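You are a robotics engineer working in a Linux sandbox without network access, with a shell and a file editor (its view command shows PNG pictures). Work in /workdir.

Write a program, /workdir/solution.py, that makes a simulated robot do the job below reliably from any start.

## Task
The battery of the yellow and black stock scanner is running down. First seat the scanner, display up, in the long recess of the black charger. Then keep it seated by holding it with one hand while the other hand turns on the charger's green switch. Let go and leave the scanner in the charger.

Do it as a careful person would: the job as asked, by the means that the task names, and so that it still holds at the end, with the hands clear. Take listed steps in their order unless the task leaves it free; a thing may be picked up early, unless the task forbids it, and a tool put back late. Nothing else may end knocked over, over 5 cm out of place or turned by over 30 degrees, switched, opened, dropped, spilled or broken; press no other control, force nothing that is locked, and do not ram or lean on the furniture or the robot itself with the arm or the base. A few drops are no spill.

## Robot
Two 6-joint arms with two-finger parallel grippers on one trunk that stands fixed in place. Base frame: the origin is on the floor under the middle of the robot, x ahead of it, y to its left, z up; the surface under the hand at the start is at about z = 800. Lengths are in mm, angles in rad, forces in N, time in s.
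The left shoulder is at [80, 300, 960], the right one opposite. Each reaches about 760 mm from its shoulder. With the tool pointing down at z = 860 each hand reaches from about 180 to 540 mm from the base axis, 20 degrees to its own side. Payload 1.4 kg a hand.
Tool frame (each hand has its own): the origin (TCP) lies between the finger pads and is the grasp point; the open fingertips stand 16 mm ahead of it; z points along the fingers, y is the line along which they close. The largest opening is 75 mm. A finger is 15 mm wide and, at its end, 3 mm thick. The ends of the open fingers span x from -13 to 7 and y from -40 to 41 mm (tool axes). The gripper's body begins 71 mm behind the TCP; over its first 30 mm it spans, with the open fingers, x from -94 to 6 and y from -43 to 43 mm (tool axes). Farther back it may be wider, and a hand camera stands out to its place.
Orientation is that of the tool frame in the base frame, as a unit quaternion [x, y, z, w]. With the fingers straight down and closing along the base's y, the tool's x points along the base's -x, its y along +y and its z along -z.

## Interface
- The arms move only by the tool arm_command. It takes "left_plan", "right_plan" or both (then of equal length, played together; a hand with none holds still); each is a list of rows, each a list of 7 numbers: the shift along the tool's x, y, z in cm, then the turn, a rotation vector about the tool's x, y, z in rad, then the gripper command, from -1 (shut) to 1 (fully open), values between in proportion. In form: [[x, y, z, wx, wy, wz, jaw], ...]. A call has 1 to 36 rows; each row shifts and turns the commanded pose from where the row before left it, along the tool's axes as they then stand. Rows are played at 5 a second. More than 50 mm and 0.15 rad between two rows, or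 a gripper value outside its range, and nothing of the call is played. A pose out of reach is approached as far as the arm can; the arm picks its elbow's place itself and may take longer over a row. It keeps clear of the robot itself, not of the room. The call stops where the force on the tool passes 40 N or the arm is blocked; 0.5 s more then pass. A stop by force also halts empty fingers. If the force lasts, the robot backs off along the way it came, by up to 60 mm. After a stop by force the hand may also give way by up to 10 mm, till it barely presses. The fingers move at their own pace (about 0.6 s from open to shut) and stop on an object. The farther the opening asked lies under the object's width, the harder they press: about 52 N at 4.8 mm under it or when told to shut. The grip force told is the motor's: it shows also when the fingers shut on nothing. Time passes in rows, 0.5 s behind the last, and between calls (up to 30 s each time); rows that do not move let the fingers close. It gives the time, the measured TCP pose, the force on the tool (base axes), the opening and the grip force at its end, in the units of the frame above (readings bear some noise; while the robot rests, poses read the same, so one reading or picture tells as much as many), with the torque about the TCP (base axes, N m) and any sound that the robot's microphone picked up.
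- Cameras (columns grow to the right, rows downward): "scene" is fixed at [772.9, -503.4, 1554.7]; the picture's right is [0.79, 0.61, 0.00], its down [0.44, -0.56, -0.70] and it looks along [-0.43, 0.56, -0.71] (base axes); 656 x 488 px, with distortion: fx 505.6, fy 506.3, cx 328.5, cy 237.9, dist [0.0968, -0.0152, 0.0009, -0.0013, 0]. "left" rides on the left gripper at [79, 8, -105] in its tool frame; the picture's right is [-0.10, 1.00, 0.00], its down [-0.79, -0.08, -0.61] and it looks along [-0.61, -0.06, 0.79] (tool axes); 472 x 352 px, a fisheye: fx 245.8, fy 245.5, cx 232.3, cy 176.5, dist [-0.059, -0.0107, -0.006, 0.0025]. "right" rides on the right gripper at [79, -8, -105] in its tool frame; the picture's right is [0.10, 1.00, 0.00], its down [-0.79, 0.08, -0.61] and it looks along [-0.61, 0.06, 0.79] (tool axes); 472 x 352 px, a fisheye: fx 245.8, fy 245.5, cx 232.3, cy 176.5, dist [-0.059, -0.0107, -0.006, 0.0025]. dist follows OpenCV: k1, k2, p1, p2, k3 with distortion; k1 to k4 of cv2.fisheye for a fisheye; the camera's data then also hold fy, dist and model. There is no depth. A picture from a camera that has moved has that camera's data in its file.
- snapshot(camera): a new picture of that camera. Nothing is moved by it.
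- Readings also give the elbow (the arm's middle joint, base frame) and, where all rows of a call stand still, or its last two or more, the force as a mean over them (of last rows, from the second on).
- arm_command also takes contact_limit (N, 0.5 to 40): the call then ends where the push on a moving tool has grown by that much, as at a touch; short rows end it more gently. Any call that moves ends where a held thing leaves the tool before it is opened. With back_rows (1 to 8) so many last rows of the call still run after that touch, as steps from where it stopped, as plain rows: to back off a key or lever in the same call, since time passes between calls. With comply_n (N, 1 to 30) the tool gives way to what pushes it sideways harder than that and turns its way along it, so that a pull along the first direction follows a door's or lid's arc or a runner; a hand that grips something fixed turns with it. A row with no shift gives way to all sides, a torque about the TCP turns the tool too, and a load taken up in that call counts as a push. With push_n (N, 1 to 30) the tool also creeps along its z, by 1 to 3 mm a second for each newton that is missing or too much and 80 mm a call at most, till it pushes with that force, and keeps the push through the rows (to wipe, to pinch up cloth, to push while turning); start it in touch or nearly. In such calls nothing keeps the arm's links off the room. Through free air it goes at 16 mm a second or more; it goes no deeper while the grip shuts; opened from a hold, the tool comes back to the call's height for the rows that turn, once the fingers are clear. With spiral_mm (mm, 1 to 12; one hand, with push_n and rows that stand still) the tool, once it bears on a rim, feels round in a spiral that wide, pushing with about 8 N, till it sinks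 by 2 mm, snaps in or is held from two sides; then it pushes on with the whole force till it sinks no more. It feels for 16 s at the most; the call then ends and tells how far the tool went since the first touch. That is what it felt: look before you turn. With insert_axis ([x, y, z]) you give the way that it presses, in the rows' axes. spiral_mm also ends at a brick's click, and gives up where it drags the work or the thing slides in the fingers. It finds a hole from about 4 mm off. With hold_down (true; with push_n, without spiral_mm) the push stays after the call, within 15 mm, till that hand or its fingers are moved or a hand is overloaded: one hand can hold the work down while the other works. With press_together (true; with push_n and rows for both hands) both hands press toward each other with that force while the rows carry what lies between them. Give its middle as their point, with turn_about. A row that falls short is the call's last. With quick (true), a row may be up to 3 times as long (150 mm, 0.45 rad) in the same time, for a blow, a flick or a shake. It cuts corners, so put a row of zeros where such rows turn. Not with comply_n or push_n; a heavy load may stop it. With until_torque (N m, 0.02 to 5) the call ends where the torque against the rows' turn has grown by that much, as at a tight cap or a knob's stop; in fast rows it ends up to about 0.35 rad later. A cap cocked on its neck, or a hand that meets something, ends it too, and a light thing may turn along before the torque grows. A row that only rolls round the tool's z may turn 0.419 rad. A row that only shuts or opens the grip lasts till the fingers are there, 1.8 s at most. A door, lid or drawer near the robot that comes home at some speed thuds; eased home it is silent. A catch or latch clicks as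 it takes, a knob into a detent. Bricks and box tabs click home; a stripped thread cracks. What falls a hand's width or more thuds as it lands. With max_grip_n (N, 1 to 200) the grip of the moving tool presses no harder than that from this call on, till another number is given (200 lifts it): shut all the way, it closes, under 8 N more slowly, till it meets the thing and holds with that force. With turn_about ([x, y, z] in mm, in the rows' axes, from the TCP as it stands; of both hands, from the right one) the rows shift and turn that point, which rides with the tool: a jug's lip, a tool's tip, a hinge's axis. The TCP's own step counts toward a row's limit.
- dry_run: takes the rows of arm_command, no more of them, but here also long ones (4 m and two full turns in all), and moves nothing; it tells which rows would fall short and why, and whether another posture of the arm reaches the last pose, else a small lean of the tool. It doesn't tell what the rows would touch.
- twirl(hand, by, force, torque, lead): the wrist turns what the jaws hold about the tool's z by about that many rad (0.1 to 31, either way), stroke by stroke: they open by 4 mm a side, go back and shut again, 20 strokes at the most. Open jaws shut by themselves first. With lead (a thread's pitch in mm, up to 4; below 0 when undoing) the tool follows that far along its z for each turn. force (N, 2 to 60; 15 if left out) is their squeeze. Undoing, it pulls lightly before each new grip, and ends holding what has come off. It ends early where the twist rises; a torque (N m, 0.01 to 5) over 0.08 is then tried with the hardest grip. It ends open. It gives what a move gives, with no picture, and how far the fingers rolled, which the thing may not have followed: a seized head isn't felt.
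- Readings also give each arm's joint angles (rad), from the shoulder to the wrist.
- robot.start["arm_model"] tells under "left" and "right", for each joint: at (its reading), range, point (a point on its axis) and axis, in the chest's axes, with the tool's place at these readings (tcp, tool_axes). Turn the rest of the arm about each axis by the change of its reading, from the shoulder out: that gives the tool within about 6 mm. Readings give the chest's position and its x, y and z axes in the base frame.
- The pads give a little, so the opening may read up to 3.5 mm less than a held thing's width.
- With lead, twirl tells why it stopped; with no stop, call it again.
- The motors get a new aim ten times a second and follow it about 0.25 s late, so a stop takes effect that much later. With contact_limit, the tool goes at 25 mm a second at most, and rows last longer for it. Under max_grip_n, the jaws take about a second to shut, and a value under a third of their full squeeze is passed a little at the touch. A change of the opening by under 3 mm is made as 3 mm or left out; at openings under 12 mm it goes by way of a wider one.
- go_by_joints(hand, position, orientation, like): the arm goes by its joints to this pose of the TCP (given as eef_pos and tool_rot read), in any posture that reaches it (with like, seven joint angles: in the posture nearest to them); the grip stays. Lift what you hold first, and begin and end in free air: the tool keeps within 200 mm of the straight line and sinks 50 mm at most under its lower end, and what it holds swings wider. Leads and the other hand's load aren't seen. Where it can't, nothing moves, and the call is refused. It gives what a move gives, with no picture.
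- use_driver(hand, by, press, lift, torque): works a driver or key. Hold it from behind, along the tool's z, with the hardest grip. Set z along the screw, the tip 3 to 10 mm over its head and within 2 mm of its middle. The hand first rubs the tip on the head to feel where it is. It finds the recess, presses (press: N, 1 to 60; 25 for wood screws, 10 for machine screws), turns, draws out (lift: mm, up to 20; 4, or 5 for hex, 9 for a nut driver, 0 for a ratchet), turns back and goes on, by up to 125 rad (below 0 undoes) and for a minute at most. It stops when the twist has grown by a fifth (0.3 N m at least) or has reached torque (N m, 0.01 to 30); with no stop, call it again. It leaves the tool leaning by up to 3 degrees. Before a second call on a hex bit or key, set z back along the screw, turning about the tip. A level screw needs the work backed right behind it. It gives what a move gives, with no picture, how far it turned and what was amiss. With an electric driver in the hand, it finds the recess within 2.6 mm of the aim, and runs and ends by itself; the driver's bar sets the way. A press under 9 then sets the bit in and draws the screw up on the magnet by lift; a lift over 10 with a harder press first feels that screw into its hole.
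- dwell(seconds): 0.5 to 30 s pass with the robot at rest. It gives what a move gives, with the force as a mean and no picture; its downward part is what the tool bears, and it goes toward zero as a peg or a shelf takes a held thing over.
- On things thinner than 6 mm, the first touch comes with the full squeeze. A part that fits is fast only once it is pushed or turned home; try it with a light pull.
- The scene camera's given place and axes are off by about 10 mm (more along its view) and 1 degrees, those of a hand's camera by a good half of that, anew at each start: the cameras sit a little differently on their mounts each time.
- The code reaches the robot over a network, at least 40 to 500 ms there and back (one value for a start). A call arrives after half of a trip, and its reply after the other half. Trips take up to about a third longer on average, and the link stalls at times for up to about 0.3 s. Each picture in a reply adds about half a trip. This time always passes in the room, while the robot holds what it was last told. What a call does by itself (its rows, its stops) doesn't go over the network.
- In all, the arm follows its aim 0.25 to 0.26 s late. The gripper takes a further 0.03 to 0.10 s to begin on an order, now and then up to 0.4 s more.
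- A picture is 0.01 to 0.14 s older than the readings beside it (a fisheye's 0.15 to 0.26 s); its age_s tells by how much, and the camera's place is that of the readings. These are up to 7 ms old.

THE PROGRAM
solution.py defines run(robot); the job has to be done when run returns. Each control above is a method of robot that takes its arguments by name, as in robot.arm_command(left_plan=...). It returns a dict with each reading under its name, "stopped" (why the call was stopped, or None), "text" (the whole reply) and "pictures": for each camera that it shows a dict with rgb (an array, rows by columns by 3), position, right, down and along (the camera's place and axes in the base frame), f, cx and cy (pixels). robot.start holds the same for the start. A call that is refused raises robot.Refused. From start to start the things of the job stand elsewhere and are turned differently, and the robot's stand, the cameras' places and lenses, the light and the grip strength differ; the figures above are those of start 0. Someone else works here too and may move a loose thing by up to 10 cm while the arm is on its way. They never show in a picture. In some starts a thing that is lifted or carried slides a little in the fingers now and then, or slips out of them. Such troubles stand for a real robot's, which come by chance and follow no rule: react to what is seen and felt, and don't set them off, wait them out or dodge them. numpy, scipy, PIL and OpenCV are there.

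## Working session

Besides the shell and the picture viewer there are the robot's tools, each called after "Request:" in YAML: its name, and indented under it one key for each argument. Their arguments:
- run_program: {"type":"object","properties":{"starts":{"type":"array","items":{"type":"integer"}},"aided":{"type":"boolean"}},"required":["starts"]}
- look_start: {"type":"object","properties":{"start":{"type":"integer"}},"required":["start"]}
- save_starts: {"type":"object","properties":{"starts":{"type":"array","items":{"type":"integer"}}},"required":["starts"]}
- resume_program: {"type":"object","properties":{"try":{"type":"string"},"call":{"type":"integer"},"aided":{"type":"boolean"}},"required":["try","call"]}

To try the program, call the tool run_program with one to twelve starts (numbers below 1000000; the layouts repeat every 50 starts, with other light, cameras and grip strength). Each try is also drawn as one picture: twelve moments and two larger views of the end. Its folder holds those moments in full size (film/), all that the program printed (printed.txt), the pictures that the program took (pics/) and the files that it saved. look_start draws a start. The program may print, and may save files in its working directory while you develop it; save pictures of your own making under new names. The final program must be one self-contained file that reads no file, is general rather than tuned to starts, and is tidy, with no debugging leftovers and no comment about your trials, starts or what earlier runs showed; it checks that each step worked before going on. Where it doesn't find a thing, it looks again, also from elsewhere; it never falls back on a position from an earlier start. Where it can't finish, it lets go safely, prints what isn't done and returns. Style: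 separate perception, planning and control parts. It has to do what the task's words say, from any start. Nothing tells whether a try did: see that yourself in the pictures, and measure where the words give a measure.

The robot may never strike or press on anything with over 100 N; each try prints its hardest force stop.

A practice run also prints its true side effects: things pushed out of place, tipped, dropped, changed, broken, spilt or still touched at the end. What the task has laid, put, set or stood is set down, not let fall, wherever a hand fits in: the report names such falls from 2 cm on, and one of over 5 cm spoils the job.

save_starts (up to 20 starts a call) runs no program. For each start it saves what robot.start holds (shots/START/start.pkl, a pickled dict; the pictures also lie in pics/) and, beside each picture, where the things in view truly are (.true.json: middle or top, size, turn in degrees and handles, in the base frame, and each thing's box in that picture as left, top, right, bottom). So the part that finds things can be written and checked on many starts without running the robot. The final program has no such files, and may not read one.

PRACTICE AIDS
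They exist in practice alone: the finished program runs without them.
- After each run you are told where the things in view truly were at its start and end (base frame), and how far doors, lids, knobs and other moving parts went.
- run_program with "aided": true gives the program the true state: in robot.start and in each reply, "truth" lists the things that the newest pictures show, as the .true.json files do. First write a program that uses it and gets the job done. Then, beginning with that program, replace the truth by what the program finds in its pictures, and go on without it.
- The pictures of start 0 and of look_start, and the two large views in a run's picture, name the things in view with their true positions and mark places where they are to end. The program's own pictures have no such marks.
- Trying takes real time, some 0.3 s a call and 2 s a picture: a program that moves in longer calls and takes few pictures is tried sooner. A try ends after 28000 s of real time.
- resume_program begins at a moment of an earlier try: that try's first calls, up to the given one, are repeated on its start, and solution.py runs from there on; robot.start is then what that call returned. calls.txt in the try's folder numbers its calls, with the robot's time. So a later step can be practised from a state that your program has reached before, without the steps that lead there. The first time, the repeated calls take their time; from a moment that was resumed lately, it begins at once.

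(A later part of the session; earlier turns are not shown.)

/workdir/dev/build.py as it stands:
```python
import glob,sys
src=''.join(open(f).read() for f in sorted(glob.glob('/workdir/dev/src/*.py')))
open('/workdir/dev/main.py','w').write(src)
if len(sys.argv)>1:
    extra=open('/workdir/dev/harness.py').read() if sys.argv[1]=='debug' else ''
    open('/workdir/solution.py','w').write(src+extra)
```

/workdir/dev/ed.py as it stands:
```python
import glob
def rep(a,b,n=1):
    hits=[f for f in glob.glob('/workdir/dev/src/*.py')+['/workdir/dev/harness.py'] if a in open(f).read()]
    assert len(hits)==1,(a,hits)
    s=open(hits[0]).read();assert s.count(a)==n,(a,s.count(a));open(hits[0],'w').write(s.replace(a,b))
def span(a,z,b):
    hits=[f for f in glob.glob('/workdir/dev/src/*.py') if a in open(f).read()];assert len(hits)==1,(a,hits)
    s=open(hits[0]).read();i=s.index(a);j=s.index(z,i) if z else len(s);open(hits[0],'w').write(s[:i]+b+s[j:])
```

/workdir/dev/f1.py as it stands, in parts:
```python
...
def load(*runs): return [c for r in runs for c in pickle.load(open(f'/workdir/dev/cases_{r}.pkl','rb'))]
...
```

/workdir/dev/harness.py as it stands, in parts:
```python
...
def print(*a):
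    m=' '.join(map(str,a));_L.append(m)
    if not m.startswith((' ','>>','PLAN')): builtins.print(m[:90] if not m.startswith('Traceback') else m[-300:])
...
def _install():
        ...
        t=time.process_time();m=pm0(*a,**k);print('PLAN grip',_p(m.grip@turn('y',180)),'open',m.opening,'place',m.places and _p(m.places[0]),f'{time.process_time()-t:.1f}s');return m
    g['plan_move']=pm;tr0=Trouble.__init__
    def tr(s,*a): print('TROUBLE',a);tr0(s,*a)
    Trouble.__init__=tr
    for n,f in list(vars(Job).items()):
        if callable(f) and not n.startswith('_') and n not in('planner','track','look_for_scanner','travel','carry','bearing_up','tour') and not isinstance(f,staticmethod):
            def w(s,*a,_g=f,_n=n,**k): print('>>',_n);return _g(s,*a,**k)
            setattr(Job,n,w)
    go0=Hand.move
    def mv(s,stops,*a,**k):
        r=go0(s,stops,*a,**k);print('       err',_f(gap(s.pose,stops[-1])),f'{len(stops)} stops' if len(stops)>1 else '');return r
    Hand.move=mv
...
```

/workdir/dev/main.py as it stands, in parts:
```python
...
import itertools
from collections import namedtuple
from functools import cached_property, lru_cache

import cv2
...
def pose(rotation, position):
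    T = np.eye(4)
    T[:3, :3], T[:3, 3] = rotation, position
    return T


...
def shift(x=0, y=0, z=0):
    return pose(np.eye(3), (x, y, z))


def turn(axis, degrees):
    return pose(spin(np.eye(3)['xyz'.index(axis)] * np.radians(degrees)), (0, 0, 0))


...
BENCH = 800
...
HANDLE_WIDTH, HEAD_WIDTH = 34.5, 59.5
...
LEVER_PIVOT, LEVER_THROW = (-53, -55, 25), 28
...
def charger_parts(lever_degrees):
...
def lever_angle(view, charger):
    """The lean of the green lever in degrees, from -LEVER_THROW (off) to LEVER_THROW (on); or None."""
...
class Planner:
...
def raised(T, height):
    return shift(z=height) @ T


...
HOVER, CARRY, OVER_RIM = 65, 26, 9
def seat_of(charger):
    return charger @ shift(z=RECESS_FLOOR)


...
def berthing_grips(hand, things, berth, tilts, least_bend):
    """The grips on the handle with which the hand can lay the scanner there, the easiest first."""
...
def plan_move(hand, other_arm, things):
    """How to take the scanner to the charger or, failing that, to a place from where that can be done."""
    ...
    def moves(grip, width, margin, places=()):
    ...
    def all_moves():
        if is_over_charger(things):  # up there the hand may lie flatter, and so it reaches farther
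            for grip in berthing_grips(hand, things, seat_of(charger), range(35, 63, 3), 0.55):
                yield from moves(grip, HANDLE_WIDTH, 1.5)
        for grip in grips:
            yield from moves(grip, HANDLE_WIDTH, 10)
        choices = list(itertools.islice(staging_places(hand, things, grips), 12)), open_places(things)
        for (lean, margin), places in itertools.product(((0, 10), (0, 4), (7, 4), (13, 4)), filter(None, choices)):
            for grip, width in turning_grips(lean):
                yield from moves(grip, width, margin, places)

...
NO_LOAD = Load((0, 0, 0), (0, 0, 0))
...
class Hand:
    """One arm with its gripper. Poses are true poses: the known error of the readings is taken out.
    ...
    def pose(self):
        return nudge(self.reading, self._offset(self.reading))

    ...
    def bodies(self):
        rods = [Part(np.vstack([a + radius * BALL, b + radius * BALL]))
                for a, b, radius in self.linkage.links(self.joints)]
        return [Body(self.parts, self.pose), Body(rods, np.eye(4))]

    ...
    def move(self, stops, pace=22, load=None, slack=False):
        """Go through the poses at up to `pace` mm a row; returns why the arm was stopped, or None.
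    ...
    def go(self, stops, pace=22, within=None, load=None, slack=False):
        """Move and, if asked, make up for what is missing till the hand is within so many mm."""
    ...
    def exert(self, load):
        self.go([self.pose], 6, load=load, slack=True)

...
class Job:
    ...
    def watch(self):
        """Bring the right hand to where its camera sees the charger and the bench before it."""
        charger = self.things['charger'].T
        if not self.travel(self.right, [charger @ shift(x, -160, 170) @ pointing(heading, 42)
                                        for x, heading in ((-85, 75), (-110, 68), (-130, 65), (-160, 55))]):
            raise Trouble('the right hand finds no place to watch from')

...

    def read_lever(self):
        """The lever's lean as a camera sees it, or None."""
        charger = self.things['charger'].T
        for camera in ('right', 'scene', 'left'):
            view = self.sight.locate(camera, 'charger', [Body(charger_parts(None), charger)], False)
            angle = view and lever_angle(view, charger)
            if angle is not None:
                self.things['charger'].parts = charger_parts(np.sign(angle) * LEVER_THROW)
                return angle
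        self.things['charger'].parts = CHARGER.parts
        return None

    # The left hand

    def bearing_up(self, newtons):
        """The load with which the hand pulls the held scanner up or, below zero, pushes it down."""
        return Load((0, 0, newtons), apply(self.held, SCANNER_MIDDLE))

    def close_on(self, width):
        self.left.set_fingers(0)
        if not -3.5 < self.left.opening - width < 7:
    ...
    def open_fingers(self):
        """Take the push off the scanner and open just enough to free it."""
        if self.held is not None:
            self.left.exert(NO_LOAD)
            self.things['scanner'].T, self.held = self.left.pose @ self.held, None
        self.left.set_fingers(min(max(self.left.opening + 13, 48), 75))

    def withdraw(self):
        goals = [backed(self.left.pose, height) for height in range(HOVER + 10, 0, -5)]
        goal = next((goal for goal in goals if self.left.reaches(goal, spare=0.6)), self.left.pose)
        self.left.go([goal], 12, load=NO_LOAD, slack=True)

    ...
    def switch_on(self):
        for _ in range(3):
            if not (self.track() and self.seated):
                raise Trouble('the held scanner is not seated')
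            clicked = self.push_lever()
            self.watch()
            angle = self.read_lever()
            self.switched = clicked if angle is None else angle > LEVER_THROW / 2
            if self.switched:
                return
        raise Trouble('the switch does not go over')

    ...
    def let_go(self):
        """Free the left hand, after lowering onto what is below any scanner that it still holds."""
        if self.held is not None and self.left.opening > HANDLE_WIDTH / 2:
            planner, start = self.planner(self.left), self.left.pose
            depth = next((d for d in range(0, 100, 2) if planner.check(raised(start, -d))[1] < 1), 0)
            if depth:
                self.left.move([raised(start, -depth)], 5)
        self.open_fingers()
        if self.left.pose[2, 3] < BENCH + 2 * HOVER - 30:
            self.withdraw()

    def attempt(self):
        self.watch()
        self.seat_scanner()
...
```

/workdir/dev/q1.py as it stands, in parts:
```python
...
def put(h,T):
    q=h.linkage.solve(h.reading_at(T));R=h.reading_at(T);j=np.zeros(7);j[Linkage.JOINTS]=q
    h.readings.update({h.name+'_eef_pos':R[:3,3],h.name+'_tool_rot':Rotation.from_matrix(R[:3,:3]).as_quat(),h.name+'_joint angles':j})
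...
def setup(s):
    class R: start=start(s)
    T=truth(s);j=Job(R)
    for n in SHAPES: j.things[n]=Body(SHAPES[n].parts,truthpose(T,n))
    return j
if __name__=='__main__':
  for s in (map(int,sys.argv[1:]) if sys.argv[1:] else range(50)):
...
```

```bash
cd /workdir/dev; cp -r src src_v4; cat > m30.py <<'E'
from ed import *
span('    def read_lever(self):','    # The left hand','''    def read_lever(self):
        """The lever's lean as a camera sees it beside the scanner, or None."""
        self.things['charger'].parts = charger_parts(None)
        views = filter(None, map(self.look_for_scanner, ('right', 'scene')))
        angles = (lever_angle(view, self.things['charger'].T) for view in views)
        return next((angle for angle in angles if angle is not None), None)

''')
rep('''            self.switched = clicked if angle is None else angle > LEVER_THROW / 2
''','''            self.switched = clicked if angle is None else angle > (0 if clicked else LEVER_THROW / 2)
            self.things['charger'].parts = charger_parts(LEVER_THROW if self.switched else -LEVER_THROW)
''')
rep('''            for grip in berthing_grips(hand, things, seat_of(charger), range(35, 63, 3), 0.55):
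                yield from moves(grip, HANDLE_WIDTH, 1.5)
''','''            flat_grips = berthing_grips(hand, things, seat_of(charger), range(35, 63, 3), 0.55)
            for higher, grip in itertools.product((0, 3, 6), flat_grips):  # a higher grip clears the rim
                yield from moves(raised(grip, higher), HANDLE_WIDTH, 1.5)
''')
E
python3 m30.py; python3 build.py; cat q1.py; cat > q6.py <<'E'
from q1 import *
import multiprocessing as mp
def case(seed):
    rnd=np.random.default_rng(seed);s=[26,24,30,3,13,37,38,49,17,15][seed%10]
    j=setup(s);L=j.left;L.error=np.r_[rnd.normal(0,3,3),np.radians(rnd.normal(0,2,3))]
    put(L,j.VANTAGES[1]);j.right.go=lambda way,*a,**k:put(j.right,way[-1]);j.watch()
    sc=j.things['scanner'];C=j.things['charger'].T
    d=rnd.uniform(-5,5),rnd.uniform(-3.3,3.3),rnd.uniform(-3,3)
    sc.T=seat_of(C)@shift(45+d[0],d[1])@turn('z',d[2])@shift(-45)
    try:
        m=plan_move(L,j.right.bodies(),j.things);return f'{s} {C[:2,3].round()} {np.round(d,1)} grip {m.grip[:3,3].round()} tilt {np.degrees(np.arccos(-m.grip[2,2])):.0f} op {m.opening} {len(m.places)}'
    except Trouble as e: return f'{s} {C[:2,3].round()} {np.round(d,1)} BAD {e}'
if __name__=='__main__':
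    with mp.Pool(2) as p: print('\n'.join(p.map(case,range(40),1)))
E
export OMP_NUM_THREADS=1; time python3 q6.py
```

```text
from common import *
from vis import *
from main import *
import main,time,sys
main.true_mount=lambda *a:np.eye(4)
def put(h,T):
    q=h.linkage.solve(h.reading_at(T));R=h.reading_at(T);j=np.zeros(7);j[Linkage.JOINTS]=q
    h.readings.update({h.name+'_eef_pos':R[:3,3],h.name+'_tool_rot':Rotation.from_matrix(R[:3,:3]).as_quat(),h.name+'_joint angles':j})
def _p(T): return f'{T[:3,3].round().tolist()} {Rotation.from_matrix(T[:3,:3]).as_euler("ZYX",degrees=True).round().tolist()}'
def setup(s):
    class R: start=start(s)
    T=truth(s);j=Job(R)
    for n in SHAPES: j.things[n]=Body(SHAPES[n].parts,truthpose(T,n))
    return j
if __name__=='__main__':
  for s in (map(int,sys.argv[1:]) if sys.argv[1:] else range(50)):
    j=setup(s);L=j.left;pl=j.planner(L);a=L.pose;b=shift(-20,-40,60)@a
    c=[min(pl.clearances(line(x,y))) for x,y in((a,b),(b,j.VANTAGES[0]),(j.VANTAGES[0],j.VANTAGES[1]))]
    put(L,j.VANTAGES[1]);j.right.go=lambda way,*a,**k:put(j.right,way[-1]);j.watch();t=time.time()
    try:
        m=plan_move(L,j.right.bodies(),j.things);o=f'grip {_p(m.grip@turn("y",180))} op{m.opening} way{len(m.way_there)} goal '+('seat' if not m.places else _p(inv(j.things["charger"].T)@m.places[0]))
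    except Trouble as e: o=str(e)
    print(s,round(pl.check(a)[1]),np.round(c),'sc',_p(j.things['scanner'].T)[:-10],o,round(time.time()-t,1))
26 [ 638. -100.] [1.1 1.5 0.3] grip [-62.   0.  21.] tilt 62 op 54 0
24 [638.   0.] [ 3.3 -0.6  0.3] grip [-45.   0.  21.] tilt 44 op 54 0
30 [688. -50.] [-3.1 -2.9 -1.4] grip [-45.   0.  21.] tilt 62 op 54 0
3 [638.  50.] [-0.2 -2.2  1.4] grip [-45.   0.  24.] tilt 38 op 47 0
13 [ 638. -100.] [ 3.  -2.1  2.2] grip [-62.   0.  24.] tilt 62 op 47 0
37 [638.  50.] [-0.9 -3.  -2.7] grip [-45.   0.  21.] tilt 35 op 54 0
38 [638. -50.] [ 1.8 -2.5 -2.7] grip [-45.   0.  21.] tilt 50 op 54 0
49 [ 638. -100.] [-4.9  2.1  1.8] grip [-62.   0.  21.] tilt 62 op 54 0
17 [688. -50.] [-0.6 -0.8 -2.4] grip [-62.   0.  21.] tilt 62 op 47 0
15 [ 638. -100.] [ 3.6  2.8 -2.8] grip [-54.   0.  24.] tilt 62 op 47 0
26 [ 638. -100.] [ 1.9  2.3 -0.4] grip [-62.   0.  21.] tilt 62 op 47 0
24 [638.   0.] [-4.3 -2.4  2.7] grip [-45.   0.  24.] tilt 47 op 47 0
30 [688. -50.] [ 1.7 -2.5  2.4] grip [-54.   0.  24.] tilt 62 op 47 0
3 [638.  50.] [ 1.1 -3.3  2.5] grip [-45.   0.  24.] tilt 35 op 47 0
13 [ 638. -100.] [ 2.6  1.4 -0.2] grip [-45.   0.  21.] tilt 62 op 47 0
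37 [638.  50.] [-0.4  3.1  1.7] grip [-45.   0.  21.] tilt 38 op 54 0
38 [638. -50.] [ 3.7  2.3 -2.7] grip [-45.   0.  24.] tilt 50 op 47 0
49 [ 638. -100.] [ 1.1  1.6 -2.9] grip [-62.   0.  24.] tilt 62 op 47 0
17 [688. -50.] [ 1.4  0.5 -0.1] grip [-45.   0.  21.] tilt 62 op 54 0
15 [ 638. -100.] [ 2.8  0.3 -1.1] grip [-62.   0.  21.] tilt 62 op 47 0
26 [ 638. -100.] [-4.   3.2  1.2] grip [-62.   0.  21.] tilt 62 op 54 0
24 [638.   0.] [-0.8 -2.6  2.7] grip [-45.   0.  24.] tilt 47 op 47 0
30 [688. -50.] [ 3.5  2.2 -2.7] grip [-62.   0.  24.] tilt 62 op 47 0
3 [638.  50.] [-3.  -1.9  1.3] grip [-45.   0.  24.] tilt 38 op 47 0
13 [ 638. -100.] [ 3.7 -2.7  1.5] grip [-54.   0.  24.] tilt 62 op 47 0
37 [638.  50.] [ 4.9  1.9 -2.3] grip [-45.   0.  24.] tilt 38 op 47 0
38 [638. -50.] [ 1.3 -2.2  0.3] grip [-45.   0.  21.] tilt 53 op 47 0
49 [ 638. -100.] [-4.9 -2.  -1.2] grip [-45.   0.  21.] tilt 62 op 54 0
17 [688. -50.] [3.8 3.  0.2] grip [-54.   0.  21.] tilt 62 op 47 0
15 [ 638. -100.] [-1.1 -0.8 -2.9] grip [-45.   0.  21.] tilt 62 op 47 0
26 [ 638. -100.] [-1.7 -2.6 -0.6] grip [-45.   0.  21.] tilt 62 op 47 0
24 [638.   0.] [-4.5 -2.1  2.9] grip [-45.   0.  24.] tilt 44 op 47 0
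30 [688. -50.] [4.7 1.1 2. ] grip [-62.   0.  21.] tilt 62 op 47 0
3 [638.  50.] [ 2.6  0.3 -1.8] grip [-45.   0.  21.] tilt 41 op 47 0
13 [ 638. -100.] [3.8 2.6 0.1] grip [-54.   0.  21.] tilt 62 op 47 0
37 [638.  50.] [-0.5  2.7  1.9] grip [-45.   0.  21.] tilt 35 op 54 0
38 [638. -50.] [ 0.4  2.5 -1.5] grip [-45.   0.  24.] tilt 53 op 47 0
49 [ 638. -100.] [ 4.8 -2.9 -1.9] grip [-45.   0.  21.] tilt 62 op 54 0
17 [688. -50.] [-0.6 -0.1 -2.2] grip [-45.   0.  21.] tilt 62 op 47 0
15 [ 638. -100.] [-3.5 -1.8  2.6] grip [-62.   0.  24.] tilt 62 op 47 0
real	0m15.974s
user	0m27.983s
sys	0m1.621s
```

```bash
cd /workdir/dev; python3 - <<'E'
import pickle
log=pickle.load(open('/workdir/runs/015_start126/log.pkl','rb'))
ks={}
for a,k,r in log:
    for x,v in r.items():
        if not x.startswith(('left_','right_')) and x not in('pictures','text','arm_model'): ks.setdefault(x,v)
print(ks)
print(log[112][2]['text'])
E
cat > m31.py <<'E'
from ed import *
rep('from collections import namedtuple\n','from collections import namedtuple\nfrom contextlib import suppress\n')
rep('''            self.left.exert(NO_LOAD)
            self.things['scanner'].T, self.held''','''            with suppress(Trouble):
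                self.left.exert(NO_LOAD)
            self.things['scanner'].T, self.held''')
rep('''            if depth:
                self.left.move([raised(start, -depth)], 5)
        self.open_fingers()
        if self.left.pose[2, 3] < BENCH + 2 * HOVER - 30:
            self.withdraw()
''','''            if depth:
                with suppress(Trouble):
                    self.left.go([raised(start, -depth)], 5)
        self.open_fingers()
        if self.left.pose[2, 3] < BENCH + 2 * HOVER - 30:
            with suppress(Trouble):
                self.withdraw()
''')
rep("    go0=Hand.move\n","""    la0=lever_angle
    def la(*a):
        r=la0(*a);print('  LEVER',r);return r
    g['lever_angle']=la
    go0=Hand.move
""")
E
python3 m31.py; python3 build.py debug
```

```text
{'stopped': None, 't': 0.0, 'chest position': [0.0, -0.2, 960.0], 'chest axes': [[1.0, 0.0, 0.0], [0.0, 1.0, 0.0], [0.0, 0.0, 1.0]], "left joints allow a turn about the tool's z of": [2.269, -1.92], 'taken': '', "right joints allow a turn about the tool's z of": [3.316, -0.873], 'heard': 'click'}
t: 167.2
left_eef_pos: [581.5, -102.0, 849.7]
left_tool_rot: [0.002, 0.856, 0.001, 0.517]
left_ft_force: [-0.7, 0.9, 4.4]
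left_mean force: [-1.61, 0.89, 2.97]
left_ft_torque: [0.05, 0.06, 0.07]
left_opening: 35.7
left_grasp_force: 54.5
left_joint angles: [0.794, 1.136, 0.0, 0.918, 0.159, 2.255, 0.436]
left_elbow: [242.1, 114.9, 1071.1]
right_eef_pos: [577.1, -153.6, 857.8]
right_tool_rot: [0.267, 0.854, 0.402, 0.194]
right_ft_force: [-9.0, -4.8, 6.9]
right_mean force: [-9.65, -4.74, 7.0]
right_ft_torque: [-0.09, -0.06, -0.08]
right_opening: 0.0
right_grasp_force: 41.3
right_joint angles: [0.049, 0.744, 0.0, 1.646, -0.009, 0.983, 0.897]
right_elbow: [258.1, -290.1, 1154.1]
right joints allow a turn about the tool's z of: [0.524, -2.967]
chest position: [-0.4, -0.3, 960.0]
chest axes: [[1.0, 0.0, 0.0004], [0.0, 1.0, 0.0001], [-0.0004, -0.0001, 1.0]]
heard: click
```

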